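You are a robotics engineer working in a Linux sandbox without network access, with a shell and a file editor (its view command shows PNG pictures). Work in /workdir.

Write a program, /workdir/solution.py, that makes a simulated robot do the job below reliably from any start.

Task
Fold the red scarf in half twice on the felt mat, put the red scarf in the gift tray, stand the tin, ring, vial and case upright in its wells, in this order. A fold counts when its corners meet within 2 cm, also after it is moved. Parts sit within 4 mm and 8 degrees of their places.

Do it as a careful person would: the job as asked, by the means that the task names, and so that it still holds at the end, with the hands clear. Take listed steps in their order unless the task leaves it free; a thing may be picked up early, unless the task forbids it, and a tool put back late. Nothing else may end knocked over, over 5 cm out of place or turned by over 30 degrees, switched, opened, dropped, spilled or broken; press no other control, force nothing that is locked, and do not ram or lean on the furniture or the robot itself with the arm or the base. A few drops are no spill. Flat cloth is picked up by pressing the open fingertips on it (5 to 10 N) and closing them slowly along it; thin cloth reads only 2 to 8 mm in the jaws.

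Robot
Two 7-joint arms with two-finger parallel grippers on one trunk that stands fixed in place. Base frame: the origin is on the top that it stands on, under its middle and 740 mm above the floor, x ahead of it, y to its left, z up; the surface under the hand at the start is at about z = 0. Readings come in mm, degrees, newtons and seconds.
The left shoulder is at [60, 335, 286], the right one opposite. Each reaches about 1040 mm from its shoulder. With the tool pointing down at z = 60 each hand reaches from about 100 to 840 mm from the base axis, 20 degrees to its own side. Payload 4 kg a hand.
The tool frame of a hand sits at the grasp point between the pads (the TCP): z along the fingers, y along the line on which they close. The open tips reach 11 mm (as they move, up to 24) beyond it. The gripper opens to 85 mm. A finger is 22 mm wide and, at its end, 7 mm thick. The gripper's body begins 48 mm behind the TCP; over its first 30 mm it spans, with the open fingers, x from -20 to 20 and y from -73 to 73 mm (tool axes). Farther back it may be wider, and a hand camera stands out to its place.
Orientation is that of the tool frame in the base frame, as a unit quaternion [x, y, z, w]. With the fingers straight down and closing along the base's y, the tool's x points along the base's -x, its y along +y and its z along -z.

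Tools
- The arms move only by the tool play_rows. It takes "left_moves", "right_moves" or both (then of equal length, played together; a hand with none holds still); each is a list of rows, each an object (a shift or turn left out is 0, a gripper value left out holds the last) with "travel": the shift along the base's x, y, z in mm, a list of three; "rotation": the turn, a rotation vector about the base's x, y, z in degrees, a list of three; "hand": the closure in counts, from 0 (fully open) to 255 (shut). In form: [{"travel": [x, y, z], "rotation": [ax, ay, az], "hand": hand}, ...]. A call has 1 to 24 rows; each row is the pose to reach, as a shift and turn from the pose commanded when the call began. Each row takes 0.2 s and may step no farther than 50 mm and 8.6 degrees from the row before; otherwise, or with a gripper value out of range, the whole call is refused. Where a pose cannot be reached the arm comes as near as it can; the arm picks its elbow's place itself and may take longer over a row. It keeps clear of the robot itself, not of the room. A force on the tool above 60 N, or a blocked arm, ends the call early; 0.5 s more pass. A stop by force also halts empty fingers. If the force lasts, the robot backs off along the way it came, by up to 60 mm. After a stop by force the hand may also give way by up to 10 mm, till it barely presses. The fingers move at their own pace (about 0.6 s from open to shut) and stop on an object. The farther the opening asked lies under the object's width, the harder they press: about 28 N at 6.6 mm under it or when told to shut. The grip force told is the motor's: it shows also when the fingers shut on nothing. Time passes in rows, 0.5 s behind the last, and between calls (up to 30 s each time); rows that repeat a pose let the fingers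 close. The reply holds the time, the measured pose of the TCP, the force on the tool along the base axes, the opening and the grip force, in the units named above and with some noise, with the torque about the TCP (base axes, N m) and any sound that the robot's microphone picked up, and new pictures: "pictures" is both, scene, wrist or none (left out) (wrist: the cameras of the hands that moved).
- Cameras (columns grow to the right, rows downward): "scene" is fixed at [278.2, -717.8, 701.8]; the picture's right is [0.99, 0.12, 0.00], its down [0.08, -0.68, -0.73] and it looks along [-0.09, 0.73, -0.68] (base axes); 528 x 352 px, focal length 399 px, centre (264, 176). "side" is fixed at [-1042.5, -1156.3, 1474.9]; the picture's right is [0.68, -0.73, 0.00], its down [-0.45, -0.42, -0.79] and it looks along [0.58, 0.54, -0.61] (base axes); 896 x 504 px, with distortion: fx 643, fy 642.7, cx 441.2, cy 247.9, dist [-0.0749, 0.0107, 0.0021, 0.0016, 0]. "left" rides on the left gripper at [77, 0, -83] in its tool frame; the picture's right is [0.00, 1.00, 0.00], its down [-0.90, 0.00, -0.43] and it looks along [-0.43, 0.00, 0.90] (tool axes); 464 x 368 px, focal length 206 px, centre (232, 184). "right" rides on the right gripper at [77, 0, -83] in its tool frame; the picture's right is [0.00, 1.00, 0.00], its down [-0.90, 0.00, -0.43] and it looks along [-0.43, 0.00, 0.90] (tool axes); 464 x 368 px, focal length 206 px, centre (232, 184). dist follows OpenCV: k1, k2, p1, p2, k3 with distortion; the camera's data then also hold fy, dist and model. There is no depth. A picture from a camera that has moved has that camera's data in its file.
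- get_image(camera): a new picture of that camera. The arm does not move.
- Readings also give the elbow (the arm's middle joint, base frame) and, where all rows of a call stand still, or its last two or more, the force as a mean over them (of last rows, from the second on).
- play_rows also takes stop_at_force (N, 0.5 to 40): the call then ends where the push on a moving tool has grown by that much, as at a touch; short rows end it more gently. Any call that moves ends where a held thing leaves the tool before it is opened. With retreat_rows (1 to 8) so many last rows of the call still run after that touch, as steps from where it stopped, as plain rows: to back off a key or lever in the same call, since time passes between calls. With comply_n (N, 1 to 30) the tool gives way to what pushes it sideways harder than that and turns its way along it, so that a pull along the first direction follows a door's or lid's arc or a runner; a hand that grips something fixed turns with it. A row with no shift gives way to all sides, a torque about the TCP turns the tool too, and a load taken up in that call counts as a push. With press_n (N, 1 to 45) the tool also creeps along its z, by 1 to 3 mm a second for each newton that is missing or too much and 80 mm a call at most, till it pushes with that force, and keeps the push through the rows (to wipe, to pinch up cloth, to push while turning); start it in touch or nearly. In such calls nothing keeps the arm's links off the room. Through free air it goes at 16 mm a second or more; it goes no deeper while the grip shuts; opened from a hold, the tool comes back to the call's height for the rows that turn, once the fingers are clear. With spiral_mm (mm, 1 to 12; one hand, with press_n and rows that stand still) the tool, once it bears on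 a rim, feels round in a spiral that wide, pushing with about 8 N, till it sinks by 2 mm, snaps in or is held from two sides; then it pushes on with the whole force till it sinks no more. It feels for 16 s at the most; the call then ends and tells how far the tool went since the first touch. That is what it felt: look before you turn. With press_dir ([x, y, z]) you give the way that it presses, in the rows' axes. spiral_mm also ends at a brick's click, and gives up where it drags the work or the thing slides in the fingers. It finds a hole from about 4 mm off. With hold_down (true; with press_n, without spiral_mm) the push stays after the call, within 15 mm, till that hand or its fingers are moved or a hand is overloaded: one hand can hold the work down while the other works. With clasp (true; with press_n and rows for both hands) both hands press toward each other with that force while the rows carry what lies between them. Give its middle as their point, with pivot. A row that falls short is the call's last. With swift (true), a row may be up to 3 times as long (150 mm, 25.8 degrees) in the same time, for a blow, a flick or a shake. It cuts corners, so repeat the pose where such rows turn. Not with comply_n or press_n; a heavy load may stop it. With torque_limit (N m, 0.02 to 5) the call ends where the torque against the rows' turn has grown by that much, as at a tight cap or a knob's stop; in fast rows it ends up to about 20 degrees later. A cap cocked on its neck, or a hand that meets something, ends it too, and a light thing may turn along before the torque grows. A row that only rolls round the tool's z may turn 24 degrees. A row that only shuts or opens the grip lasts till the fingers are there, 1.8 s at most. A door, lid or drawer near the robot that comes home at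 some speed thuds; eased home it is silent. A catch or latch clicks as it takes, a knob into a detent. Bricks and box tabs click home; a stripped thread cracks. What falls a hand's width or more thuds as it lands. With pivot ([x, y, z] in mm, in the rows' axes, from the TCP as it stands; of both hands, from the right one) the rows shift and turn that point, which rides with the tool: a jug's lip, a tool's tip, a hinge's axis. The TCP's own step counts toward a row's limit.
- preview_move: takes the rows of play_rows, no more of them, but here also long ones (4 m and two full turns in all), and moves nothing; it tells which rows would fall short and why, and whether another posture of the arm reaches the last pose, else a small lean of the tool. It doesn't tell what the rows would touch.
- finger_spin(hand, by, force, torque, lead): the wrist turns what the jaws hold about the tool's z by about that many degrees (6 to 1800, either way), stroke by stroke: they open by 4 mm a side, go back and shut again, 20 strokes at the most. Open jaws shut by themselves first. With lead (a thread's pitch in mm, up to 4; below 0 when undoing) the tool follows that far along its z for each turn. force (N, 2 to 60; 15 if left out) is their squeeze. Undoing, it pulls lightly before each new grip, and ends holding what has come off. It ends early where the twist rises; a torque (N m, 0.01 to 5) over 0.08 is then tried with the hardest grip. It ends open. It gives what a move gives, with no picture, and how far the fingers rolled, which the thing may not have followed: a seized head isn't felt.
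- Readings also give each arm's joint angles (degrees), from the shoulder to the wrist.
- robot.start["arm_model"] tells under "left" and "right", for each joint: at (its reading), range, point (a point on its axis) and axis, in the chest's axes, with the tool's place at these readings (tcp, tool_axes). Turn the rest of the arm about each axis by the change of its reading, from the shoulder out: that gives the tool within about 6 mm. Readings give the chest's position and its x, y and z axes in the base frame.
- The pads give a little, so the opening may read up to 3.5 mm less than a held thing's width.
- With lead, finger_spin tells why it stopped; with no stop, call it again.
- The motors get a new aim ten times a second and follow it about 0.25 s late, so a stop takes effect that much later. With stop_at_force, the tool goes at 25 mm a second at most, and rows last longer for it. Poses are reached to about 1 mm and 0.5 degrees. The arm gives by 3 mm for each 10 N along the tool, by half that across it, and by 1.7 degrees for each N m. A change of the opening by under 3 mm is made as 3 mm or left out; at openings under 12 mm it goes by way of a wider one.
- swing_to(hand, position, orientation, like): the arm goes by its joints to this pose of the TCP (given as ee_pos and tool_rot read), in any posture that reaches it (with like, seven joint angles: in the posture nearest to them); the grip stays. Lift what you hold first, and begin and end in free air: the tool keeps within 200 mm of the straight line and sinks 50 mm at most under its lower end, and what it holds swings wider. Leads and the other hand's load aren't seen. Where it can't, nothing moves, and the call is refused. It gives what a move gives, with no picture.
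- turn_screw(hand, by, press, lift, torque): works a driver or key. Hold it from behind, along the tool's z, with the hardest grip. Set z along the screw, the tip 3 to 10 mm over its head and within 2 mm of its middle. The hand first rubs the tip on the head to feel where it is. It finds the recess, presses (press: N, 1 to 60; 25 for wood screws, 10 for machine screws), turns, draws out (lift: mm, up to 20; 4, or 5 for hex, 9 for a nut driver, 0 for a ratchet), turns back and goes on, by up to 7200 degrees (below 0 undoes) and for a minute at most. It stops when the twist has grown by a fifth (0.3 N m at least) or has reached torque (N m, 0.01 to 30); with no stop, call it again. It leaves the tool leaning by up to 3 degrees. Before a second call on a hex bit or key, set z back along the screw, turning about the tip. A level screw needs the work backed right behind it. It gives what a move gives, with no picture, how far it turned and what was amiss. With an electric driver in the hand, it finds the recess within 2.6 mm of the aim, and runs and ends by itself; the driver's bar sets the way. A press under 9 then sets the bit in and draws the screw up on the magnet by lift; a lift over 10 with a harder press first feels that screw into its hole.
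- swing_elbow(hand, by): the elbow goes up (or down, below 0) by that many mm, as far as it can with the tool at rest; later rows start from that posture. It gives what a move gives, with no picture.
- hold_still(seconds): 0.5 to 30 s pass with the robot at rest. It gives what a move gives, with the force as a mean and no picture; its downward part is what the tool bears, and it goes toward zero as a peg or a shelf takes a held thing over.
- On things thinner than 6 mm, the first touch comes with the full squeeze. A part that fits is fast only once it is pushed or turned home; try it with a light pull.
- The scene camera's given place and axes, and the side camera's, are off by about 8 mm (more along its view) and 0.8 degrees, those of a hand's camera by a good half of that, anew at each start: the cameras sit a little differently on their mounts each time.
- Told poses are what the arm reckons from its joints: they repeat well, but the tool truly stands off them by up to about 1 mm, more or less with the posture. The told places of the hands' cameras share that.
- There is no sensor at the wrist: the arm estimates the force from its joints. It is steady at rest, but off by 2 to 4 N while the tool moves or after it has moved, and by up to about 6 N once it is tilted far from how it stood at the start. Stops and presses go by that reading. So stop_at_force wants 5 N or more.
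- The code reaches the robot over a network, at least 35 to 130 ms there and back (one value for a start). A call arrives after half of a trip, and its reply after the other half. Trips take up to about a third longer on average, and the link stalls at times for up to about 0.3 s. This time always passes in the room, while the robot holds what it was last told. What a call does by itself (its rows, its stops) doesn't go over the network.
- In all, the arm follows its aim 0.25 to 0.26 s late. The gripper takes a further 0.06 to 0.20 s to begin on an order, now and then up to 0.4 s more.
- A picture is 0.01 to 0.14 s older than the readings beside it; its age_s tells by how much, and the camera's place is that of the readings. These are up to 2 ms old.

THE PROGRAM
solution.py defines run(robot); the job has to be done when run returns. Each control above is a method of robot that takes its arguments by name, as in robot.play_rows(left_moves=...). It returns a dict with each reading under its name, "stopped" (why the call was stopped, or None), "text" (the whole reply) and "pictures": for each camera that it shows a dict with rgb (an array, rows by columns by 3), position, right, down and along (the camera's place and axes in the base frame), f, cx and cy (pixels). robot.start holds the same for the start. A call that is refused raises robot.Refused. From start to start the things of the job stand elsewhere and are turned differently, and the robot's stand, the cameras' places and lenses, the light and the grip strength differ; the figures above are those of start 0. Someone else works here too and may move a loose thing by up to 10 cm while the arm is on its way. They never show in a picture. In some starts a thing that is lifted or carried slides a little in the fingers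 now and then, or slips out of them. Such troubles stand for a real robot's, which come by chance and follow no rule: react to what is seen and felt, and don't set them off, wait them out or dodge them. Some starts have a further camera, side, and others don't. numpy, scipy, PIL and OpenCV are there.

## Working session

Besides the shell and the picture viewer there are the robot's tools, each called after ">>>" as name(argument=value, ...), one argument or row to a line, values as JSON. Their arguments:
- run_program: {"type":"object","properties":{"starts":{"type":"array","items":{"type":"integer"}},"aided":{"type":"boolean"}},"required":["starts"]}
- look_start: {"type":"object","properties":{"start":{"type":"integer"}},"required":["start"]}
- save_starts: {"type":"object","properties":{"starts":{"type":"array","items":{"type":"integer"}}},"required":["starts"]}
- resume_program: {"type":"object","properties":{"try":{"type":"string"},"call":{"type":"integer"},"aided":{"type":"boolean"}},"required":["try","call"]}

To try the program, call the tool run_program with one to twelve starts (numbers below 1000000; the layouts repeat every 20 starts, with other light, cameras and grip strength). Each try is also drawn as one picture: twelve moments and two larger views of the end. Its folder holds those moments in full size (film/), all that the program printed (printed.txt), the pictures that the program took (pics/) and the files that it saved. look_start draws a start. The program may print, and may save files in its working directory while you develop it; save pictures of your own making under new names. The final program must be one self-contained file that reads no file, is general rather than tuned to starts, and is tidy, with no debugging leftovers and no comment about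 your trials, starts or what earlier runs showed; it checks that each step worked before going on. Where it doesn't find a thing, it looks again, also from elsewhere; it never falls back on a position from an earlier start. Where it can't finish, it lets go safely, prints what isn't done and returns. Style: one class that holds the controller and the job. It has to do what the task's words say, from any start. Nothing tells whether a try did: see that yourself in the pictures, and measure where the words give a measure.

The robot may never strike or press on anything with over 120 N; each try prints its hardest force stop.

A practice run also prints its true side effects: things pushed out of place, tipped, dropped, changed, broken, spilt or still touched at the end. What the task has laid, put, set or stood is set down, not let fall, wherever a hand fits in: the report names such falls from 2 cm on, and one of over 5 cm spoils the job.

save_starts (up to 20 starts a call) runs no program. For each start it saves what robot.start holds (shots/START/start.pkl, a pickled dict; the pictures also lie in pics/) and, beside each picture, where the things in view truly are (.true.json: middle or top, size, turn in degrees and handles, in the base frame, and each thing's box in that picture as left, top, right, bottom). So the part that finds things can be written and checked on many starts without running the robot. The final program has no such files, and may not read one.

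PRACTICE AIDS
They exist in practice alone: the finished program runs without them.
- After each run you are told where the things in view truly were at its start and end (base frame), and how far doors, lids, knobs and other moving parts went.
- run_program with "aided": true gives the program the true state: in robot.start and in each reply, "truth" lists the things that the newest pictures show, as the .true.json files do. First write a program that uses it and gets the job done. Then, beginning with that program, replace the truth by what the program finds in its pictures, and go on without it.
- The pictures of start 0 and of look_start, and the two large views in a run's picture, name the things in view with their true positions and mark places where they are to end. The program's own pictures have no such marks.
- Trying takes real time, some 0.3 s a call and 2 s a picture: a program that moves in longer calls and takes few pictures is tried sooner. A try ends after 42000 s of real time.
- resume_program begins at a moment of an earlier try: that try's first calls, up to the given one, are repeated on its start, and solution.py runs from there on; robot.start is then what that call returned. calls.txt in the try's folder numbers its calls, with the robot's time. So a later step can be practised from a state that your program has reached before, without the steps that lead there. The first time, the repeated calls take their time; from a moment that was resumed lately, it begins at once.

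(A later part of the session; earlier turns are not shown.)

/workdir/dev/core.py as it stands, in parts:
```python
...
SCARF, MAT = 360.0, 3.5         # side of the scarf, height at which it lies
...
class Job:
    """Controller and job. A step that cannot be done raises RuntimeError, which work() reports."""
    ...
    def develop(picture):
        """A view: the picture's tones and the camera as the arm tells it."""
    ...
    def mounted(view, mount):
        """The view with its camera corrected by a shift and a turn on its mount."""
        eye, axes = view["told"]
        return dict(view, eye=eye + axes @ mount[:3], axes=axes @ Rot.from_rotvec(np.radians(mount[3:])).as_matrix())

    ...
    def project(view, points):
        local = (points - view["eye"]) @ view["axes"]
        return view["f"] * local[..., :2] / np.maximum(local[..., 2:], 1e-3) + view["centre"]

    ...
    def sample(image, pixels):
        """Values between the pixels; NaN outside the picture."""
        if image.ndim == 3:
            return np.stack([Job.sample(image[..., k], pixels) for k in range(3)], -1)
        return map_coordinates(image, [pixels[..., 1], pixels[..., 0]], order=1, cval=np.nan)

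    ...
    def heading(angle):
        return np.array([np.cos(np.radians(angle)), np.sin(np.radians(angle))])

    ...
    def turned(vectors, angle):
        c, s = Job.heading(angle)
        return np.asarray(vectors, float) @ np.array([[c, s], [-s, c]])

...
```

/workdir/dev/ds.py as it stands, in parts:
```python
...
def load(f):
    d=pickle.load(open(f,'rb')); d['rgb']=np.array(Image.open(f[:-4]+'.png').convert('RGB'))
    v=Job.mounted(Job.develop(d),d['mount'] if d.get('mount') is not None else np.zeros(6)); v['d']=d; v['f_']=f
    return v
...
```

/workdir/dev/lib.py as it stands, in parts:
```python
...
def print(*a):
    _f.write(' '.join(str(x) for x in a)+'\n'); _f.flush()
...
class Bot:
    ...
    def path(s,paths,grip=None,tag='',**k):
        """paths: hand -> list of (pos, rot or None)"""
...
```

```bash
cd /workdir && cat dev/p4_parts.py && cat dev/wrap.py
```

```text
    # ------------------------------------------------------------------ handling the parts

    def well(self, name):
        return self.insert[:2] + self.turned([PARTS[name][2], 0], self.insert[5])

    def study_wells(self):
        """Measures the insert from two sides and notes which parts stand in their wells. Gives the views."""
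        for _ in range(3):
            self.rise("right", 130.0)
            above = self.within("right", self.insert[:2] + self.turned([10, 0], self.insert[5]), 240, 640)
            views = [self.view_from("right", above, 130.0, yaw + self.insert[5]) for yaw in (270, 180)]
            if all(views):
                pose, support = self.fit(views, "insert", self.snap(views[0], "insert", self.insert, 12)[0])
                if support > 0.45:
                    self.insert = pose
                    seated = [name for name in PARTS if name in self.done + [self.astray] and self.seated(name, views)]
                    self.done = [step for step in self.done if step not in PARTS] + seated
                    return views
            self.find_tray()
        raise RuntimeError("the wells cannot be made out")

    def seated(self, name, views):
        """Whether a part stands on the floor of its well."""
        home = np.r_[self.well(name), WELL_FLOOR, 0, 0, self.insert[5]]
        pose, support = self.fit(views, name, home, free=(0, 1, 2), reaches=(4, 3, 2))
        self.report(name, home, pose, support)
        return support > 0.6 and np.linalg.norm(pose[:2] - home[:2]) < 3.5 and pose[2] < WELL_FLOOR + 3.6

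    def report(self, *args):
        pass

    def search(self, name, mistaken):
        """Looks at the table round the tray, from one place after the other, until the part seems to show."""
        def fresh(place):
            return all(np.linalg.norm(place - other) > 25 for other in mistaken)

        self.rise("right", 200.0)
        best = LIKELY
        for offset in ((120, -70), (-60, -110), (260, -110), (60, 90), (-200, -80), (330, 60)):
            point = self.within("right", self.insert[:2] + self.turned(offset, self.insert[5]), 320, 600)
            view = np.linalg.norm(point) > 230 and self.view_from(
                "right", point, 330.0, 180.0 + self.bearing(point - self.shoulder["right"][:2]))
            if not view:
                continue
            for other in PARTS:
                if other not in self.done:
                    pose, support = self.find_part(view, other, fresh)
                    if support > (best if other == name else SURE[other] + 0.1):
                        self.loose[other], best = pose, support if other == name else best
            if best > SURE[name] + 0.1:
                break
        return name in self.loose

    def holding(self, name, foot, yaw, tilt):
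        """The pose of the hand that holds a part with its foot here: the fingers leave its lowest 10 mm free."""
        rot = self.tool(yaw, tilt)
        c, s = self.heading(abs(tilt))
        return foot + (10.5 + 11 * s + 8 * c) * UP - (self.tip(PARTS[name][0]) - 8) * rot.apply(UP), rot

    def crowding(self, name, pos, rot):
        """How near the open hand comes to the other parts, the tray and the robot's own posts; 0 when clear."""
        half = PARTS[name][0] / 2 + OPEN_BY / 2 + 4
        balls = np.array([[x, s * half, 14, 5] for x in (-7, 7) for s in (-1, 1)]
                         + [[0, s * 55, -62, 24] for s in (-1, 1)] + [[84, s * 12, -86, 16] for s in (-1, 1)], float)
        spots = pos + rot.apply(balls[:, :3])
        posts = [(pose[:2], PARTS[other][0] * (0.7 if other == "case" else 0.5), PARTS[other][1])
                 for other, pose in self.loose.items() if other != name]
        posts += [(self.shoulder["right"][:2], 55, 400), (self.chest[:2], 60, 900)]
        gaps = [np.maximum(np.linalg.norm(spots[:, :2] - place, axis=1) - radius, spots[:, 2] - top)
                for place, radius, top in posts]
        x, y = self.turned(spots[:, :2] - self.insert[:2], -self.insert[5]).T
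        gaps.append(np.max([np.abs(x) - 109, np.abs(y - 107) - 150, spots[:, 2] - 30], 0))
        return float(np.clip(10 + balls[:, 3] - np.min(gaps, 0), 0, None).sum())

    def plan(self, name, pose, ruled_out):
        """Yaw at the part, yaw at the well and the tilt kept between them, so that the part stays upright."""
        def awkward(foot, yaw, tilt):
            pos, rot = self.holding(name, foot, yaw, tilt)
            twist = (yaw - self.bearing(self.wrist("right", pos, rot))) % 360
            return 10 * (self.strain("right", pos, rot) + max(0, abs(twist - 180) - 160))

        seat = np.r_[self.well(name), WELL_FLOOR]
        plans = []
        for tilt in range(0, 37, 3):
            drop = min((self.insert[5] + a for a in (180, 0)), key=lambda yaw: awkward(seat, yaw, tilt))
            for yaw in (pose[5] + np.arange(0, 360, 90) if name == "case" else np.arange(0, 360, 15)):
                if all(abs((yaw - other + 180) % 360 - 180) > 20 for other in ruled_out):
                    cost = (tilt + awkward(seat, drop, tilt) + awkward(pose[:3], yaw, tilt)
                            + 3 * self.crowding(name, *self.holding(name, pose[:3], yaw, tilt))
                            + 6 * abs(self.heading(yaw - self.insert[5])[0]) + 0.01 * abs(yaw % 360 - 200))
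                    plans.append((cost, yaw, drop, tilt))
        if not plans:
            raise RuntimeError(f"the hand cannot get at the {name}")
        return min(plans)[1:]

    def approach(self, name):
        """Comes down over a part, look by look, following it if it is moved. Gives the grasp that fits, or None."""
        mistaken, ruled_out, plan, planned, level = [], [], None, None, 0
        for _ in range(24):
            if name not in self.loose and not self.search(name, mistaken):
                return None
            pose = self.loose[name]
            if plan is None or np.linalg.norm(pose[:2] - planned[:2]) > 8:
                plan, planned, level = self.plan(name, pose, ruled_out), pose, 0
            yaw, drop, tilt = plan
            yaw += (pose[5] - planned[5] + 45) % 90 - 45
            pos, rot = self.holding(name, pose[:3], yaw, tilt)
            if level == len(HOVERS):
                return pose, yaw, drop, tilt
            self.rise("right", pos[2] + HOVERS[level])
            if not self.travel("right", pos + HOVERS[level] * UP, rot, grip=PARTS[name][0] + OPEN_BY):
                ruled_out.append(yaw)
                plan = None
                continue
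            seen, support = self.find_part(self.look("right"), name, lambda place: np.linalg.norm(place - pose[:2]) < 130)
            self.report(name, pose, seen, support)
            if support < SURE[name]:
                mistaken += [pose[:2]] * (level == 0)
                del self.loose[name]
                plan, ruled_out = None, []
                continue
            self.loose[name] = seen
            level += np.linalg.norm(seen[:2] - pose[:2]) < (8 if level == 0 else 2.5)
        return None

    def holds(self, name):
        return abs(self.width("right") - PARTS[name][0] + 1.5) < 3.5 and self.now["right_grip_force"] > 6

    def in_hand(self, name, foot, turn):
        """Measures how far the held part has slid down. Gives its foot in the tool's frame; None if gone or askew."""
        view, rot = self.look("right"), self.ori("right")
        if not self.holds(name):
            return None
        expected = np.r_[self.pos("right") + rot.apply(foot), 0, 0, self.bearing(rot.apply([0, 1, 0])) + turn]
        pose, support = max((self.fit([view], name, expected - [0, 0, slid, 0, 0, 0], free=(2,))
                             for slid in (0, 4, 8, 12)), key=lambda found: found[1])
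        self.report(name, expected, pose, support)
        return rot.inv().apply(pose[:3] - self.pos("right")) if support > 0.3 else None

    def set_down(self):
        """Lowers the hand until what it holds, or a finger, bears on something, and lets go."""
        if self.now["right_grip_force"] > 6 and self.width("right") > 10:
            self.move({"right": [np.r_[self.pos("right")[:2], 22.0]]}, step=4.0, stop_at_force=6.0)
        self.grip(["right"], self.width("right") + 7)
        self.move({"right": [self.pos("right") + 30 * UP]}, step=10.0)

    def pick(self, name, pose, yaw, tilt):
        """Grips a part and lifts it. Gives its foot in the tool's frame, or None."""
        width = PARTS[name][0]
        pos, rot = self.holding(name, pose[:3], yaw, tilt)
        self.move({"right": [(pos + (HOVERS[-1] - 4) * UP, rot)]})
        if self.move({"right": [(pos, rot)]}, step=6.0, stop_at_force=8.0):
            self.grip(["right"], width - 9)
            if self.holds(name):
                foot = self.ori("right").inv().apply(pose[:3] - self.pos("right")) * (1, 0, 1)
                self.move({"right": [pos + CARRY * UP]}, step=12.0)
                held = self.in_hand(name, foot, 0.0)
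                if held is not None and np.linalg.norm(held - foot) < 4:
                    return foot
                self.set_down()
        self.grip(["right"], width + OPEN_BY)
        return None

    def carry(self, name, foot, place, rot):
        """Takes the held part over a place, as low as the things on its way allow. Tells whether it arrives."""
        way = np.array([pos[:2] for pos, _ in self.orbit("right", np.r_[place, CARRY] - rot.apply(foot), rot, 20.0)])
        tops = [CARRY - 12]
        for other, (width, height, _) in PARTS.items():
            at = self.well(other) if other in self.done else self.loose.get(other, way[0])[:2]
            if other != name and np.linalg.norm(way - at, axis=1).min() < 0.7 * (width + PARTS[name][0]) + 15:
                tops.append(height + WELL_FLOOR * (other in self.done))
        goal = np.r_[place, max(tops) + 12] - rot.apply(foot)
        self.rise("right", goal[2])
        return self.move({"right": self.orbit("right", goal, rot, 20.0)}) and self.holds(name)

    def seat(self, name, foot, rot):
        """Sets the part that is held over its well into it, and lets go."""
        def hand(z):
            return np.r_[self.well(name), z] - rot.apply(foot), rot

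        self.move({"right": [hand(INSERT_TOP + 20)]}, step=12.0)
        held = self.in_hand(name, foot, 0.0)
        if held is not None and np.linalg.norm(held - foot) > 3:
            foot = held
        if self.holds(name):
            self.move({"right": [hand(INSERT_TOP + 6)]}, step=12.0)
            self.move({"right": [hand(WELL_FLOOR - 1.5)]}, step=2.0, stop_at_force=6.0)
        if self.holds(name) and self.pos("right")[2] > hand(INSERT_TOP - 3)[0][2]:
            self.rows({"right": [{}] * 3}, press_n=10.0, press_dir=[0, 0, -1], spiral_mm=4.0)
        clear = np.r_[self.turned([0, max(0.0, PARTS[name][0] - 32) / 9], self.insert[5]), 0.5]     # of the tray's wall
        self.rows({"right": [{"hand": self.counts(PARTS[name][0] + 5), "travel": clear.tolist()}] * 3})
        self.move({"right": [self.pos("right") + 36 * UP]}, step=9.0)

    def stand(self, name, views):
        """One try at standing a part in its well."""
        grasp = self.approach(name)
        if grasp is None:
            raise RuntimeError(f"the {name} is not in sight")
        pose, yaw, drop, tilt = grasp
        foot = self.pick(name, pose, yaw, tilt)
        if foot is None:
            return
        self.astray, rot = name, self.tool(drop, tilt)
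        del self.loose[name]
        if self.carry(name, foot, self.well(name), rot):
            self.seat(name, foot, rot)
        else:
            self.set_down()

    def stand_parts(self):
        for _ in range(14):
            views = self.study_wells()
            waiting = [name for name in PARTS if name not in self.done]
            if not waiting:
                return
            self.stand(waiting[0], views)
        raise RuntimeError("the parts do not stay in their wells")

    # ------------------------------------------------------------------ the job

    def let_go(self):
        """Sets down whatever a hand still holds, opens the jaws and lifts the hands."""
        for side in SIDES:
            try:
                if self.now[side + "_grip_force"] > 5 and self.width(side) > 0.25:
                    self.move({side: [np.r_[self.pos(side)[:2], 30.0]]}, step=10.0, stop_at_force=8.0)
                self.grip([side], min(85.0, self.width(side) + 25))
                self.rise(side, 200.0)
            except self.robot.Refused as refusal:
                print(f"The {side} hand could not be cleared: {refusal}")

    def work(self):
        try:
            self.survey()
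            crease, angle = self.fold_once()
            self.done.append("first fold")
            corner = self.fold_again(crease, angle)
            self.done.append("second fold")
            self.stow_scarf(corner, angle)
            self.done.append("scarf in the tray")
            self.stand_parts()
            self.rise("right", 220.0)
            print("The scarf lies folded in the tray and the four parts stand in their wells.")
        except (RuntimeError, self.robot.Refused) as trouble:
            self.let_go()
            missing = [step for step in ("first fold", "second fold", "scarf in the tray", *PARTS)
                       if step not in self.done]
            print(f"Stopped: {trouble}. Not done: {', '.join(missing)}.")


def run(robot):
    Job(robot).work()
"""Logging subclass for practice runs; the truth is only written down, never used."""
import os,time,pickle,sys,traceback,numpy as np
from PIL import Image
import core
from core import *
_f=open('log.txt','w')
def log(*a): _f.write(' '.join(str(x) for x in a)+'\n'); _f.flush()
import re
START=int((re.findall(r'start(\d+)',os.getcwd()) or [0])[-1])
def ri(v): return str(np.round(np.array(v,float)).astype(int).tolist()).replace(' ','')
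def r1(v): return str(np.round(np.array(v,float),1).tolist()).replace(' ','')
NAMES=dict(tin='hair pin tin',ring='wooden scarf ring',vial='glitter vial',case='brooch case')
SKIP={'call','rows','follow','move','press','grip','travel','round_shoulder','swing','rise','view_from','look','carry_cloth','<listcomp>','<dictcomp>','<genexpr>'}
class W(Job):
    n=0
    def __init__(s,robot):
        super().__init__(robot); s.truth={}; s.note(robot.start); s.last={}
    def note(s,o):
        for x in o.get('truth',[]) or []: s.truth[x['name']+('_top' if 'top' in x else '')]=dict(x,n=s.n)
    def tag(s):
        f=sys._getframe(2)
        while f.f_code.co_name in SKIP: f=f.f_back
        return f.f_code.co_name
    def call(s,name,**k):
        t=time.time(); s.n+=1; tag=s.tag()
        try: o=super().call(name,**k)
        except s.robot.Refused as e:
            log(f'[{s.n} {tag} {name}] REFUSED',e); raise
        line=f"[{s.n} {tag} {name.replace('play_rows','')}] r{time.time()-t:.0f} t={o.get('clock')}"
        for h in SIDES:
            if h+'_moves' in k or k.get('hand')==h: line+=f" {h[0]}{r1(o[h+'_ee_pos'])} F{ri(o[h+'_contact_force'])} w{o[h+'_width']} g{o[h+'_grip_force']:.0f} q{ri(o[h+'_joint angles'])}"
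        s.note(o)
        for x in o.get('truth',[]) or []:
            if x['name']=='red scarf': d=f" S{ri(x['own_corners'])} top{x['top_z']:.0f} op{x['lies_open']}"
            elif x['name'] in NAMES.values() or (x['name']=='gift tray' and 'centre' in x): d=f" {x['name'].split()[-1]}{ri(x['centre'])}y{x['yaw']:.0f}t{x['tilt']:.0f}"
            else: continue
            if s.last.get(x['name'])!=d: line+=d; s.last[x['name']]=d
        log(line,*[l for l in o['text'].split('\n') if not l.startswith(('clock','left_','right_','chest','left joints allow','right joints allow','left mean','right mean','picture'))])
        for cam,p in (o.get('pictures') or {}).items():
            f=f'v{s.n:03d}_{tag}_{cam}'; Image.fromarray(np.asarray(p['rgb'],np.uint8)).save(f+'.png')
            pickle.dump({**{a:b for a,b in p.items() if a!='rgb'},'ee':o.get(cam+'_ee_pos'),'rot':o.get(cam+'_tool_rot'),'w':o.get(cam+'_width'),'truth':s.truth,'mount':s.mount.get(cam),'insert':s.insert,'done':list(s.done),'astray':s.astray},open(f+'.pkl','wb'))
        return o
    def corners(s): return np.array(s.truth['red scarf']['own_corners']) if 'red scarf' in s.truth else None
    def spread(s,name,ref=None):
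        C=s.corners()
        if C is None: return
        t=s.truth['red scarf']; D=max(np.linalg.norm(C[i]-C[j]) for i in range(4) for j in range(i))
        log('R',name,ri(C[:,:2]-(C[:,:2].mean(0) if ref is None else ref)),'z',ri(C[:,2]),'max',round(D),'top',round(t['top_z']),'op',t['lies_open'])
    def study_scarf(s,side,views):
        super().study_scarf(side,views); log('R scarf',side,r1(s.scarf[side]),'mount',r1(s.mount[side]))
    def ridge(s,h,o):
        r=super().ridge(h,o); log('R ridge',h,round(r,1),s.width(h)); return r
    def pinch(s,spots,*a):
        log('R var',s.strength['left'],s.strength['right']); super().pinch(spots,*a); log('R pinch',[s.width(h) for h in spots],'g',[s.now[h+'_grip_force'] for h in spots])
    def plough(s,st):
        super().plough(st); s.spread('plough',np.array(st[-1][:2]))
    def left_behind(s,spot):
        r=super().left_behind(spot); s.spread(f'lifted {int(r)} w{s.width("right")}'); return r
    def report_bay(s,x,y): log('R bay',ri([x.min(),x.max(),y.min()-BAY,y.max()-BAY]))
    def cloth_only(s):
        try:
            s.survey(); O,a=s.fold_once(); s.stow_scarf(s.fold_again(O,a),a)
        except (RuntimeError,s.robot.Refused) as e: s.let_go(); print(e)
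    def fold_once(s):
        O,a=super().fold_once(); C=s.corners()
        if C is not None: log('R lay1',ri(C[:,:2]-O),'d',ri((C[0]-C[3])[:2]),ri((C[1]-C[2])[:2]))
        return O,a
    def flip_shift(s,far,near,*a):
        r=super().flip_shift(far,near,*a); log('R seen',r1(far),r1(near),'shift',r1(r)); return r
    def fold_again(s,*a):
        r=super().fold_again(*a); s.spread('flip',r); return r
    def stow_scarf(s,*a):
        try: super().stow_scarf(*a)
        finally: s.spread('tray')
    def study_wells(s):
        v=super().study_wells(); tr=s.truth.get('gift tray'); out=[]
        for name in PARTS:
            t=s.truth.get(NAMES[name])
            if t and tr and (name in s.done or name==s.astray): out.append(f"{name}{'+' if name in s.done else '-'}{ri(np.array(t['centre'])-np.r_[tr['centre'][:2]+s.turned([PARTS[name][2],-107],tr['yaw']+90),8+PARTS[name][1]/2])}t{t['tilt']:.0f}")
        log('R wells',r1(s.insert[[0,1,5]]),*out); return v
    def plan(s,name,*a):
        r=super().plan(name,*a); log('R plan',name,ri(a[0][:2]),ri(r)); return r
    def report(s,name,expected,pose,support):
        t=s.truth.get(NAMES[name])
        log('R',sys._getframe(1).f_code.co_name,name,'seen',r1((pose-expected)[:3]) if pose is not None else None,round(support,2),*(['true',r1(np.array(t['centre'])-[0,0,PARTS[name][1]/2]-expected[:3]),'tilt',t['tilt']] if t else []))
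    def let_go(s):
        log('R FAIL',traceback.format_exc().strip().split('\n')[-1]); super().let_go()
    def parts_only(s):
        try:
            s.survey(); s.stand_parts()
            s.rise('right',220.)
        except (RuntimeError,s.robot.Refused) as e: s.let_go(); print(e)
```

```bash
cd /workdir && cat dev/p2_vision.py && cat dev/exp10.py dev/exp6.py && cat solution.py && cat cl.sh pl.sh
```

```text
    # ------------------------------------------------------------------ pictures

    @staticmethod
    def develop(picture):
        """A view: the picture's tones and the camera as the arm tells it."""
        rgb = np.asarray(picture["rgb"], np.float32)
        logs = np.log(cv2.GaussianBlur(rgb, (0, 0), 0.6) + 6)
        return {"tones": np.dstack([logs.mean(2), logs[..., 0] - logs[..., 1], logs[..., 2] - logs[..., 1]]),
                "redness": rgb[..., 0] - rgb[..., 1],
                "told": (np.array(picture["position"], float),
                         np.array([picture[k] for k in ("right", "down", "along")], float).T),
                "f": picture["f"], "centre": np.array([picture["cx"], picture["cy"]]) - 0.5}

    @staticmethod
    def mounted(view, mount):
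        """The view with its camera corrected by a shift and a turn on its mount."""
        eye, axes = view["told"]
        return dict(view, eye=eye + axes @ mount[:3], axes=axes @ Rot.from_rotvec(np.radians(mount[3:])).as_matrix())

    def look(self, side):
        reply = self.rows({side: [{}]}, pictures="wrist")
        return self.mounted(self.develop(reply["pictures"][side]), self.mount[side])

    @staticmethod
    def project(view, points):
        local = (points - view["eye"]) @ view["axes"]
        return view["f"] * local[..., :2] / np.maximum(local[..., 2:], 1e-3) + view["centre"]

    @staticmethod
    def ground(view, pixels, z):
        """Where the rays through these pixels meet the level z; rays that do not go down end far away."""
        rays = np.c_[(pixels - view["centre"]) / view["f"], np.ones(len(pixels))] @ view["axes"].T
        return view["eye"][:2] + rays[:, :2] * (z - view["eye"][2]) / np.minimum(rays[:, 2:], -1e-3)

    @staticmethod
    def sample(image, pixels):
        """Values between the pixels; NaN outside the picture."""
        if image.ndim == 3:
            return np.stack([Job.sample(image[..., k], pixels) for k in range(3)], -1)
        return map_coordinates(image, [pixels[..., 1], pixels[..., 0]], order=1, cval=np.nan)

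    @staticmethod
    def heading(angle):
        return np.array([np.cos(np.radians(angle)), np.sin(np.radians(angle))])

    @staticmethod
    def bearing(vector):
        return float(np.degrees(np.arctan2(vector[1], vector[0])))

    @staticmethod
    def turned(vectors, angle):
        c, s = Job.heading(angle)
        return np.asarray(vectors, float) @ np.array([[c, s], [-s, c]])

    # ------------------------------------------------------------------ seeing the scarf

    @staticmethod
    def cloth(view):
        """Mask of the largest red patch, with the dots of its pattern filled."""
        tones = view["tones"]
        red = ((tones[..., 1] > 0.65) & (tones[..., 2] > -0.25)).astype(np.uint8)
        red = cv2.morphologyEx(red, cv2.MORPH_CLOSE, np.ones((9, 9), np.uint8))
        patches = cv2.findContours(red, cv2.RETR_EXTERNAL, cv2.CHAIN_APPROX_NONE)[0]
        mask = np.zeros_like(red)
        if patches:
            cv2.drawContours(mask, [max(patches, key=cv2.contourArea)], 0, 1, -1)
        return mask

    def hem(self, view):
        """Pixels, to a fraction, at which the scarf borders on the mat."""
        contours = cv2.findContours(self.cloth(view), cv2.RETR_EXTERNAL, cv2.CHAIN_APPROX_NONE)[0]
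        if not contours or len(contours[0]) < 40:
            return np.empty((0, 2))
        border = contours[0][:, 0].astype(float)
        along = np.roll(border, -4, 0) - np.roll(border, 4, 0)
        outward = np.c_[-along[:, 1], along[:, 0]] / np.maximum(np.linalg.norm(along, axis=1), 1e-6)[:, None]
        probes = border[:, None] + np.arange(-3, 3.01, 0.5)[:, None] * outward[:, None]
        redness, tones = self.sample(view["redness"], probes), self.sample(view["tones"], probes)
        inner, outer = redness[:, :3].max(1), redness[:, -1]
        on_mat = ((tones[:, -1, 0] > tones[:, 0, 0] - 0.35) & (tones[:, -1, 1] < 0.25) & (tones[:, -1, 2] > -0.35)
                  & (inner - outer > 20))
        share = np.clip((redness - outer[:, None]) / np.maximum(inner - outer, 1)[:, None], 0, 1)
        return (border + (0.5 * share[:, 3:].sum(1) - 1.75)[:, None] * outward)[on_mat]

    def flat_scarf(self, views):
        """Rough middle and angle of the flat scarf, or None unless all of it shows."""
        points = np.vstack([self.ground(v, self.hem(v), MAT) for v in views]).astype(np.float32)
        if len(points) < 100:
            return None
        middle, size, angle = cv2.minAreaRect(points)
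        if np.abs(np.array(size) - SCARF).max() > 30:
            return None
        return np.r_[middle, (angle + 45) % 90 - 45]

    def calibrate(self, views, square):
        """Finds the camera's mount and the scarf's square that agree best with its hem in all views."""
        hems = [self.hem(v)[::2] for v in views]

        def misfit(x):
            points = np.vstack([self.ground(self.mounted(v, x[:6]), h, MAT) for v, h in zip(views, hems)])
            return np.r_[np.abs(self.turned(points - x[6:8], -x[8])).max(1) - x[9] / 2, x[:3] / 5, x[3:6] / 0.5]

        rough = least_squares(misfit, np.r_[np.zeros(6), square, SCARF], loss="soft_l1", f_scale=5)
        fine = least_squares(misfit, rough.x, loss="cauchy", f_scale=0.6)
        errors = np.split(np.abs(fine.fun[:-6]), np.cumsum([len(h) for h in hems])[:-1])
        return fine.x[:6], fine.x[6:9], max(np.percentile(e, 70) for e in errors if len(e))

    # ------------------------------------------------------------------ seeing rigid things
    # A thing is drawn as edge points: place, direction, and the mix of tones that rises by 1 to the right of it.

    @staticmethod
    def arc(radius, z, rise, middle=(0.0, 0.0), toward=0.0, span=360.0, count=32):
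        angles = np.radians(toward + ((np.arange(count) + 0.5) / count - 0.5) * span)
        c, s = np.cos(angles), np.sin(angles)
        return np.c_[middle[0] + radius * c, middle[1] + radius * s, np.full(count, z), -s, c, np.zeros(count),
                     np.tile(rise, (count, 1))]

    @staticmethod
    def stroke(start, end, rise, count=8):
        start, span = np.array(start, float), np.subtract(end, start)
        return np.c_[start + np.linspace(0.14, 0.86, count)[:, None] * span,
                     np.tile(np.r_[span / np.linalg.norm(span), rise], (count, 1))]

    def flanks(self, radius, height, toward, rise):
        """The two sides of an upright cylinder that is seen from this bearing; the tones rise inward."""
        flank = radius * self.heading(toward + 90)
        return np.vstack([self.stroke(np.r_[flank, height], np.r_[flank, 0], rise, 6),
                          self.stroke(np.r_[-flank, 0], np.r_[-flank, height], rise, 6)])

    def square(self, side, z, rises, middle=(0.0, 0.0)):
        corners = [np.r_[self.heading(90 * k - 45) * side / 2 ** 0.5 + middle, z] for k in range(5)]
        return np.vstack([self.stroke(a, b, rise, 10) for a, b, rise in zip(corners, corners[1:], rises)])

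    def drawing(self, name, eye):
        """The edges of a thing, in its own frame, that a camera at eye sees."""
        if name == "tin":
            return np.vstack([self.arc(24.1, 25.0, -BLUE / 0.13 - LIGHT / 0.3), self.arc(20.5, 25.0, -RED / 0.08)])
        near = self.bearing(eye)
        if name == "ring":
            return np.vstack([self.arc(10.55, 26.3, LIGHT / 0.3, count=24), self.flanks(16.2, 25, near, (RED - BLUE) / 0.1),
                              self.arc(15.2, 1.0, (BLUE - RED) / 0.15, toward=near, span=170, count=12),
                              self.arc(16.2, 25.0, (BLUE - RED) / 0.08, toward=near + 180, span=170, count=6)])
        if name == "vial":
            return np.vstack([self.arc(8.6, 31.3, (-RED - 0.2 * LIGHT) / 0.2, toward=near, span=130, count=16),
                              self.arc(9.85, 41.4, -LIGHT / 0.15, toward=near, span=170, count=12),
                              self.flanks(11.1, 30, near, -(RED + 0.2 * LIGHT) / 0.15)])
        if name == "case":
            walls = [eye[:2] @ self.heading(90 * k) > 22 + 0.05 * eye[2] for k in range(4)]
            return self.square(44.0, 29.0, [-LIGHT / 0.3 if shows else (RED - BLUE) / 0.35 for shows in walls])
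        edges = [self.stroke((106, 41.4, INSERT_TOP), (-106, 41.4, INSERT_TOP), (LIGHT - RED) / 0.3, 24)]
        for part, (width, _, place) in PARTS.items():
            if part in self.done:
                seat = np.r_[place, 0, WELL_FLOOR, np.zeros(6)]
                edges.append(self.drawing(part, eye - seat[:3]) + seat)
            elif part == self.astray:
                continue
            elif part == "case":
                edges.append(self.square(width + 2, INSERT_TOP, [LIGHT / 0.12] * 4, (place, 0)))
            else:
                edges.append(self.arc(width / 2 + 1, INSERT_TOP, LIGHT / 0.12, (place, 0)))
        return np.vstack(edges)

    @staticmethod
    def attitude(pose):
        return Rot.from_euler("zyx", pose[:2:-1], degrees=True)

    def seen_edges(self, view, name, pose):
        return self.drawing(name, self.attitude(pose).inv().apply(view["eye"] - pose[:3]))

    def imaged(self, view, edges, pose):
        """Pixels of the edge points of a thing at this pose, and the normals there."""
        turn = self.attitude(pose).as_matrix().T
        points = edges[:, :3] @ turn + pose[:3]
        pixels = self.project(view, points)
        along = self.project(view, points + 0.5 * edges[:, 3:6] @ turn) - pixels
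        return pixels, np.c_[-along[:, 1], along[:, 0]] / np.maximum(np.linalg.norm(along, axis=1), 1e-9)[:, None]

    def contrast(self, view, edges, pixels, normals):
        step = self.sample(view["tones"], pixels + normals) - self.sample(view["tones"], pixels - normals)
        return np.nan_to_num((step * edges[:, 6:]).sum(-1))

    def snap(self, view, name, pose, reach):
        """Slides a thing's drawing over the picture by up to reach pixels; gives the best pose and its support."""
        edges = self.seen_edges(view, name, pose)
        pixels, normals = self.imaged(view, edges, pose)
        grid = np.arange(-reach, reach + 0.1, max(1.0, reach / 8))
        shifts = np.stack(np.meshgrid(grid, grid), -1).reshape(-1, 2)
        support = np.clip(self.contrast(view, edges, pixels + shifts[:, None], normals), -1, 1).mean(1)
        level = pose[2] + edges[:, 2].mean()
        anchor = self.project(view, np.r_[pose[:2], level])
        place = self.ground(view, anchor + shifts[[support.argmax()]], level)[0]
        return np.r_[place, pose[2:]], support.max()

    def fit(self, views, name, pose, free=None, reaches=(4, 2)):
        """Draws a thing onto the nearest edges in the views; gives its pose and the share of it that shows."""
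        pose = np.array(pose, float)
        free = list(free or ((0, 1, 5) if name in ("case", "insert") else (0, 1)))
        for reach in reaches:
            matches = []
            for view in views:
                edges = self.seen_edges(view, name, pose)
                pixels, normals = self.imaged(view, edges, pose)
                steps = np.arange(-reach - 0.5, reach + 0.51, 0.5)
                rise = self.contrast(view, edges, pixels + steps[:, None, None] * normals, normals)
                best = (rise * np.exp(-0.5 * (steps[:, None] / reach) ** 2))[1:-1].argmax(0) + 1
                before, peak, after = (rise[best + k, np.arange(len(best))] for k in (-1, 0, 1))
                nudge = np.clip(0.25 * (after - before) / np.maximum(2 * peak - before - after, 1e-6), -0.5, 0.5)
                matches.append((view, edges, pixels + (steps[best] + nudge)[:, None] * normals, normals,
                                np.sqrt(np.clip(peak, 0, 1))))

            def misfit(change, start=pose, matches=matches):
                trial = start.copy()
                trial[free] += change
                return np.concatenate([((self.imaged(v, e, trial)[0] - found) * n).sum(1) * weight
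                                       for v, e, found, n, weight in matches] + [change / 100])

            pose[free] += least_squares(misfit, np.zeros(len(free)), loss="cauchy", f_scale=reach / 5).x
        rises = [self.contrast(v, e, *self.imaged(v, e, pose)) for v, e, *_ in matches]
        return pose, float(np.clip(np.concatenate(rises), -1, 1).mean())

    def find_insert(self, view):
        """Pose of the purple insert, its y toward the tray's bay, or None."""
        tones = view["tones"]
        purple = ((tones[..., 1] > 0.17) & (tones[..., 1] < 0.55) & (tones[..., 2] > 0.11)).astype(np.uint8)
        purple = cv2.morphologyEx(purple, cv2.MORPH_OPEN, np.ones((3, 3), np.uint8))
        for patch in cv2.findContours(purple, cv2.RETR_EXTERNAL, cv2.CHAIN_APPROX_NONE)[0]:
            points = self.ground(view, patch[:, 0].astype(float), INSERT_TOP).astype(np.float32)
            middle, size, angle = cv2.minAreaRect(points)
            if 180 < max(size) < 230 and 50 < min(size) < 100:
                angle += 90 * (size[1] > size[0])
                starts = [self.snap(view, "insert", np.r_[middle, 0, 0, 0, (a + 180) % 360 - 180], 8)[0]
                          for a in (angle, angle + 180)]
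                pose, support = max((self.fit([view], "insert", p) for p in starts), key=lambda found: found[1])
                if support > 0.35:
                    return pose
        return None

    def in_tray_frame(self, point):
        return self.turned(point[:2] - self.insert[:2], -self.insert[5])

    def on_table(self, place):
        """Whether a part could stand here: round the tray, clear of it and of the robot's posts."""
        x, y = self.in_tray_frame(place)
        return (abs(x) < 450 and -300 < y < 260 and not (abs(x) < 115 and -50 < y < 262)
                and min(np.linalg.norm(place - post[:2]) for post in (self.chest, self.shoulder["right"])) > 60)

    def blobs(self, view, name, level):
        """Places, on this level, of the patches that have a part's colour and size; the clearest first."""
        tone, size, _, reds, blues = CUES[name]
        size *= view["f"] / (view["eye"][2] - level)
        cue = (view["tones"] @ tone).astype(np.float32)
        peaks = cv2.GaussianBlur(cue, (0, 0), 0.5 * size) - cv2.GaussianBlur(cue, (0, 0), 1.2 * size)
        _, red, blue = cv2.split(cv2.GaussianBlur(view["tones"], (0, 0), 1.0))
        tinted = (reds[0] < red) & (red < reds[1]) & (blues[0] < blue) & (blue < blues[1])
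        rows, columns = np.nonzero((peaks == maximum_filter(peaks, 7)) & (peaks > 0.02) & tinted)
        return self.ground(view, np.c_[columns, rows][np.argsort(-peaks[rows, columns])].astype(float), level)

    def find_part(self, view, name, allowed):
        """Pose and support of the likeliest upright part at the places on the table that are allowed."""
        reach = round(12 * view["f"] / (view["eye"][2] - CUES[name][2]))
        yaws = range(0, 90, 10) if name == "case" else (0,)
        places = [place for place in self.blobs(view, name, CUES[name][2]) if self.on_table(place) and allowed(place)]
        starts = [self.snap(view, name, np.r_[place, 0, 0, 0, yaw], reach)
                  for place in places[:36 // len(yaws)] for yaw in yaws]
        fits = [self.fit([view], name, pose) for pose, _ in sorted(starts, key=lambda start: -start[1])[:3]]
        return max(fits, key=lambda found: found[1], default=(None, 0.0))
from exp8 import *
class G(W):
    def setup(s):
        s.c=s.corners()[0,:2]-REL[START]; s.u=s.heading(135)
    def P(s,run,w=64,roll=8,dz=0.):
        pos,rot=s.blade(s.c+run*s.u,135.,w,roll); return pos+dz*UP,rot
    def land(s,a,force):
        start,rot=s.P(*a)
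        if s.pos('right')[2]>60: s.travel('right',start+35*UP,rot,grip=a[1]); s.move({'right':[start+2*UP]},step=14.)
        else: s.move({'right':[s.pos('right')+4*UP,np.r_[s.pos('right')[:2]-6*s.u,start[2]+14],(start+14*UP,rot),start+2.5*UP]},step=12.,grip=a[1])
        s.press({'right':[{}]*5},force)
    def go(s,a,pts,force=None,step=6.,name=''):
        start,rot=s.P(*a); rows=[]; a=np.array(list(a)+[0]*(4-len(a)),float)
        for b in pts:
            b=np.array(list(b)+[0]*(4-len(b)),float)
            for q in np.linspace(a,b,max(1,int(np.ceil((np.abs(b-a)/(step,8,3,step)).max())))+1)[1:]:
                pos,turn=s.P(*q); rows.append({'hand':s.counts(q[1]),'travel':(pos-start).tolist(),'rotation':np.degrees((turn*rot.inv()).as_rotvec()).tolist()})
            a=b
        s.rows({'right':rows},pictures='wrist',**({'press_n':force,'press_dir':[0,0,-1]} if force else {})); state(s,s.c,name)
    def tips(s): return (s.corners()[:,:2]-s.c)@s.u
    def finish(s):
        s.shut(['right']); spot=s.pos('right')
        s.move({'right':[spot+np.r_[s.u*run,up] for run,up in ((3,15),(20,40),(55,55))]},step=15.); s.left_behind(spot)
    def close(s,a,end=102):
        s.go(a,[(end-58,64,8)]*int(a[0]<end-58)+[(end-26,32,8),(end-6,12,0),(end,6,0)],12.,8.,'close'); s.finish()
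def ramp(s):
    s.setup(); a=(-6,64,8); s.land(a,6.)
    s.go(a,[(0,64,8,1.2),(40,64,8,5.0)],None,5.,'ramp')
    t=s.tips()[1]; a=(t+8,64,8); s.land(a,15.); s.go(a,[(t+45,64,8)],15.,8.,'clamp'); s.close((t+45,64,8),max(102,t+103))
def strokes(s,n=3,at=18):
    s.setup()
    for k in range(n):
        a=(at,64,8); s.land(a,13.); s.go(a,[(at+42,64,8)],13.,9.,'stroke')
    a=(s.tips().min()-16,64,8); s.land(a,12.); s.close(a,108)

def lift(s,h,dive=True,roll=8,w=64):
    s.setup(); a=(-6,w,roll); s.land(a,6.)
    s.go(a,[(0,w,roll,2.),(40,w,roll,h)],None,5.,'ramp'); a=(40,w,roll,h)
    s.go(a,[(52,w,roll,1.)],None,6.,'dive')
    s.go((52,w,roll),[(80,34,8),(98,12,0),(104,6,0)],12.,8.,'close'); s.finish()
def two(s,w=64,roll=7.5,top=3.2,end=28,drag=52,back=14):
    s.setup(); start,rot=s.P(-8,w,roll)
    s.travel('right',start+35*UP,rot,grip=w); s.move({'right':[start+3*UP]},step=14.)
    s.move({'right':[s.P(-8,w,roll,-1.),s.P(-2,w,roll,-.8),s.P(end,w,roll,top),s.P(end+4,w,roll,-1.)]},step=5.,pictures='wrist'); state(s,s.c,'ramp')
    s.go((end+4,w,roll),[(drag,w,roll)],11.,7.,'drag')
    s.move({'right':[s.pos('right')+7*UP,s.P(back,64,8,7.),s.P(back,64,8,2.)]},step=10.,grip=64,pictures='wrist'); state(s,s.c,'back')
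    s.press({'right':[{}]*4},12.); s.close((back,64,8),104)
def two(s,w=64,roll=7.5,top=2.6,end=24,drag=44):
    s.setup(); start,rot=s.P(-8,w,roll)
    s.travel('right',start+35*UP,rot,grip=w); s.move({'right':[start+3*UP]},step=14.)
    s.move({'right':[s.P(-8,w,roll,-1.),s.P(0,w,roll,-.8),s.P(end,w,roll,top),s.P(end+4,w,roll,-1.)]},step=5.)
    s.go((end+4,w,roll),[(drag,w,roll)],10.,7.,'drag')
    s.rows({'right':[{'travel':np.r_[-s.u*a,b].tolist()} for a,b in ((6,8),(12,22),(30,24))]})
    s.move({'right':[s.P(-8,64,8,20.),s.P(-8,64,8,2.)]},step=14.,grip=64,pictures='wrist'); state(s,s.c,'back')
    s.press({'right':[{}]*4},12.); s.close((-8,64,8),100)
from wrap import *
RUN=int(re.findall(r'/(\d+)_start',os.getcwd())[-1])
def resumed(robot,cls=W):
    base=pickle.load(open('/workdir/shots/0/start.pkl','rb'))
    class R:
        def __getattr__(s,k): return getattr(robot,k)
    r=R(); r.start={**base,**robot.start}; b=cls(r); b.strength={h:25. for h in SIDES}
    b.rows({'right':[{}]},pictures='scene')
    return b
BASE=[(78,14,166),(65,24,169),(51,32,173),(35,38,177),(18,42,182),(0,43,187),(-17,42,191),(-32,38,194),(-45,34,195),(-55,28,194),(-64,22,188),(-73,17,177)]
TAUT=[(89,15,163),(85,27,163),(76,38,165),(62,44,167),(42,45,172),(20,44,180),(0,43,187)]+BASE[6:]
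def flip(s,path=BASE,k=0.,roll=0.,lead=0.,step=25,chunks=1,endz=20,yawlin=False,name='',peek=False,mid=0.,tail=None,prof=None):
    O=s.pos('left')[:2]-[0,HALF]; P=s.corners()[:,:2]-O
    def note(t):
        Q=s.corners()-np.r_[O,0]; log('R',name,t,'pre',ri(P[0]-P[3]),'C0',ri(Q[0]),'C3-C0',ri(Q[3]-Q[0]),'d1',ri(Q[1,:2]-P[1]),'top',s.truth['red scarf']['top_z'],'w',s.width('left'))
    rows=[]; n=len(path)
    for i,(b,e,r) in enumerate(list(path)+[(np.degrees(np.arctan2(y,x)),np.degrees(np.arctan2(z,np.hypot(x,y))),np.linalg.norm([x,y,z])) for x,y,z in (tail or [(0,-162,endz)])]):
        p=np.r_[O+r*np.cos(np.radians(e))*s.heading(b),4+r*np.sin(np.radians(e))]
        ph=min(1,(i+1)/n); yaw=270-180*ph if yawlin else 180+b
        yaw-=lead*np.sin(np.pi*(90-b)/180)
        u=np.clip((-b)/60,0,1)
        rot=Rot.from_rotvec(np.r_[s.heading(b-90),0]*np.radians(k*e))*Rot.from_rotvec(np.r_[s.heading(b),0]*np.radians(np.interp(-b,[-90,-60,-30,0,30,60,90],prof) if prof else roll*u+mid*np.cos(np.radians(b))**2))*s.tool(yaw)
        rows.append((p-16*rot.apply(UP),rot))
    for j,c in enumerate(np.array_split(np.arange(len(rows)),chunks)):
        s.carry_cloth({'left':[rows[i] for i in c]},step)
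        if chunks>1: note(f'c{j}')
    pass
    if peek:
        s.travel('right',np.r_[O+[45,-245],150],s.tool(90,45)); s.move({'right':[(np.r_[O+[45,-245],80],s.tool(90,50))]}); s.look('right')
    s.grip(['left'],26.); s.move({'left':[s.pos('left')+70*UP]}); s.rows({'left':[{}]},pictures='scene'); note('rel')
    if peek: s.look('right')
import sys; sys.path.insert(0,'/workdir/dev')
from exp10 import *
def run(robot):
    two(resumed(robot,G))
python3 lg.py $1 '^R (var|ridge|pinch|lay1|flip|lifted|bay|tray|FAIL)' | sed 's/ op 0.*//; s/^R //; s/^lay1 .* d /lay1 /; s/RuntimeError: //; s/ g \[.*//' | awk '/^==/{printf "\n%s",$2; next} /^(var|pinch|lay1)/{$1=""; printf "%s;",$0; next} /^ridge/{printf " %s%s",substr($2,1,1),$3; next} /^bay/{printf " %s",$0; next} {printf "\n   %s",$0}'; echo
for f in runs/$1_start*/log.txt; do s=${f#*start}; s=${s%/*}; echo "$s: $(grep -c '^R plan' $f) plans $(grep -c ' search \].* t=' $f) search $(grep -c 'left the tool' $f) slips $(grep -c spiral $f) spiral; $(grep '^R wells' $f | head -1 | cut -d' ' -f3) $(grep '^R wells' $f | tail -1 | cut -d' ' -f3-) $(grep -E 'FAIL|REFUSED' $f | cut -c1-120)"; done
```

```bash
cd /workdir && cat > /tmp/area.py <<'EOF'
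import sys,glob,pickle,re,numpy as np
sys.path.insert(0,'/workdir/dev')
from core import *
from PIL import Image
for f in sorted(glob.glob('/workdir/runs/1[0-4]*_start*/v*_left_behind_right.pkl')):
    d=pickle.load(open(f,'rb')); d['rgb']=np.array(Image.open(f[:-4]+'.png'))
    v=Job.mounted(Job.develop(d),d['mount'] if d['mount'] is not None else np.zeros(6))
    ee=np.array(d['ee']); rot=Rot.from_quat(d['rot']); u=Job.heading(135)
    C=np.array(d['truth']['red scarf']['own_corners']); D=max(np.linalg.norm(C[i]-C[j]) for i in range(4) for j in range(i))
    red=((v['tones'][...,1]>0.65)&(v['tones'][...,2]>-0.25)).astype(float)
    out=[]
    for lo,hi in ((-150,-100),(-100,-75),(-75,-50),(-50,-25)):
        a,b=np.meshgrid(np.arange(lo,hi,2.),np.arange(-70,70,2.))
        P=ee[:2]+Job.turned(np.dstack([a,b]),135)
        s=Job.sample(red,Job.project(v,np.dstack([P,np.full(a.shape,MAT)])))
        out.append(f"{int(4*np.nansum(s))}/{np.isnan(s).mean():.1f}")
    print(f.split('/')[3],round(D),np.round(C[:,2]).astype(int),*out)
EOF
python3 /tmp/area.py | tail -48
```

```text
109_start44 90 [62  3 60 60] 0/0.0 11/0.0 1985/0.0 2863/0.0
109_start44 100 [77  3 61 71] 6/0.0 1449/0.0 2996/0.0 3038/0.0
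109_start44 52 [76 24 55 69] 0/0.0 283/0.0 1628/0.0 1741/0.0
109_start46 26 [62 57 57 58] 0/0.0 0/0.0 0/0.0 52/0.0
109_start49 11 [54 49 51 52] 0/0.0 0/0.0 0/0.0 29/0.0
109_start51 99 [60  3 54 58] 0/0.0 79/0.0 2000/0.0 2822/0.0
109_start51 73 [61  6 55 58] 0/0.0 139/0.0 1066/0.0 2852/0.0
109_start52 86 [54  4 50 55] 0/0.0 0/0.0 1720/0.0 2813/0.0
109_start52 12 [56 49 52 57] 0/0.0 0/0.0 0/0.0 0/0.0
109_start54 9 [54 49 54 54] 0/0.0 0/0.0 0/0.0 66/0.0
109_start55 9 [55 50 52 54] 0/0.0 0/0.0 0/0.0 315/0.0
109_start56 2 [50 48 50 50] 0/0.0 0/0.0 0/0.0 28/0.0
109_start58 45 [79 47 49 66] 0/0.0 0/0.0 0/0.0 539/0.0
109_start59 54 [102  57  57  74] 0/0.0 0/0.0 33/0.0 700/0.0
110_start44 94 [61  4 55 57] 0/0.0 117/0.0 2321/0.0 2823/0.0
111_start49 89 [59  3 56 56] 0/0.0 22/0.0 1897/0.0 2963/0.0
112_start51 98 [59  3 54 57] 0/0.0 42/0.0 1933/0.0 2932/0.0
113_start52 9 [54 53 53 54] 0/0.0 0/0.0 0/0.0 617/0.0
114_start49 83 [56  7 55 55] 0/0.0 0/0.0 1678/0.0 2631/0.0
115_start49 14 [56 47 50 56] 0/0.0 0/0.0 0/0.0 83/0.0
116_start51 86 [66 10 53 54] 0/0.0 0/0.0 1540/0.0 2693/0.0
117_start51 85 [58  6 55 57] 0/0.0 0/0.0 1381/0.0 2730/0.0
118_start49 89 [58  8 55 55] 0/0.0 89/0.0 2302/0.0 2420/0.0
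119_start49 115 [80  3 56 80] 0/0.0 195/0.0 2273/0.0 2421/0.0
120_start49 14 [60 53 53 55] 0/0.0 0/0.0 0/0.0 46/0.0
121_start49 122 [85  3 58 74] 0/0.0 1287/0.0 2482/0.0 3140/0.0
122_start51 14 [56 54 54 54] 0/0.0 0/0.0 0/0.0 66/0.0
123_start52 11 [54 53 53 53] 0/0.0 0/0.0 0/0.0 556/0.0
124_start560 97 [56  3 10 54] 0/0.0 355/0.0 2515/0.0 2712/0.0
125_start560 94 [56  4 54 54] 0/0.0 89/0.0 2104/0.0 2684/0.0
126_start560 98 [55  3 54 55] 0/0.0 94/0.0 2223/0.0 2743/0.0
129_start560 87 [55  3 54 53] 0/0.0 75/0.0 2097/0.0 2795/0.0
130_start49 10 [58 56 56 58] 0/0.0 0/0.0 0/0.0 42/0.0
131_start51 91 [57  3 52 53] 0/0.0 0/0.0 1950/0.0 2840/0.0
132_start52 13 [56 51 53 56] 0/0.0 0/0.0 0/0.0 275/0.0
133_start560 96 [74  3 37 56] 0/0.1 0/0.0 421/0.0 2125/0.0
134_start560 98 [48  3  4 30] 0/0.0 661/0.0 2517/0.0 2689/0.0
137_start560 7 [53 51 52 53] 0/0.0 0/0.0 0/0.0 720/0.0
138_start560 17 [56 51 57 56] 0/0.0 0/0.0 0/0.0 676/0.0
139_start51 31 [64 47 50 57] 0/0.0 0/0.0 0/0.0 106/0.0
140_start52 125 [64  4  4 51] 131/0.0 1413/0.0 2311/0.0 2620/0.0
141_start49 22 [65 52 61 61] 0/0.0 0/0.0 0/0.0 44/0.0
142_start51 16 [55 51 54 60] 0/0.0 0/0.0 0/0.0 37/0.0
143_start52 25 [69 46 46 48] 0/0.0 0/0.0 0/0.0 0/0.0
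144_start560 62 [74 14 35 45] 0/0.1 0/0.0 0/0.0 72/0.0
145_start51 17 [53 50 53 53] 0/0.0 0/0.0 0/0.0 15/0.0
146_start52 10 [53 52 53 52] 0/0.0 0/0.0 0/0.0 42/0.0
147_start560 4 [51 48 51 51] 0/0.0 0/0.0 0/0.0 426/0.0
```

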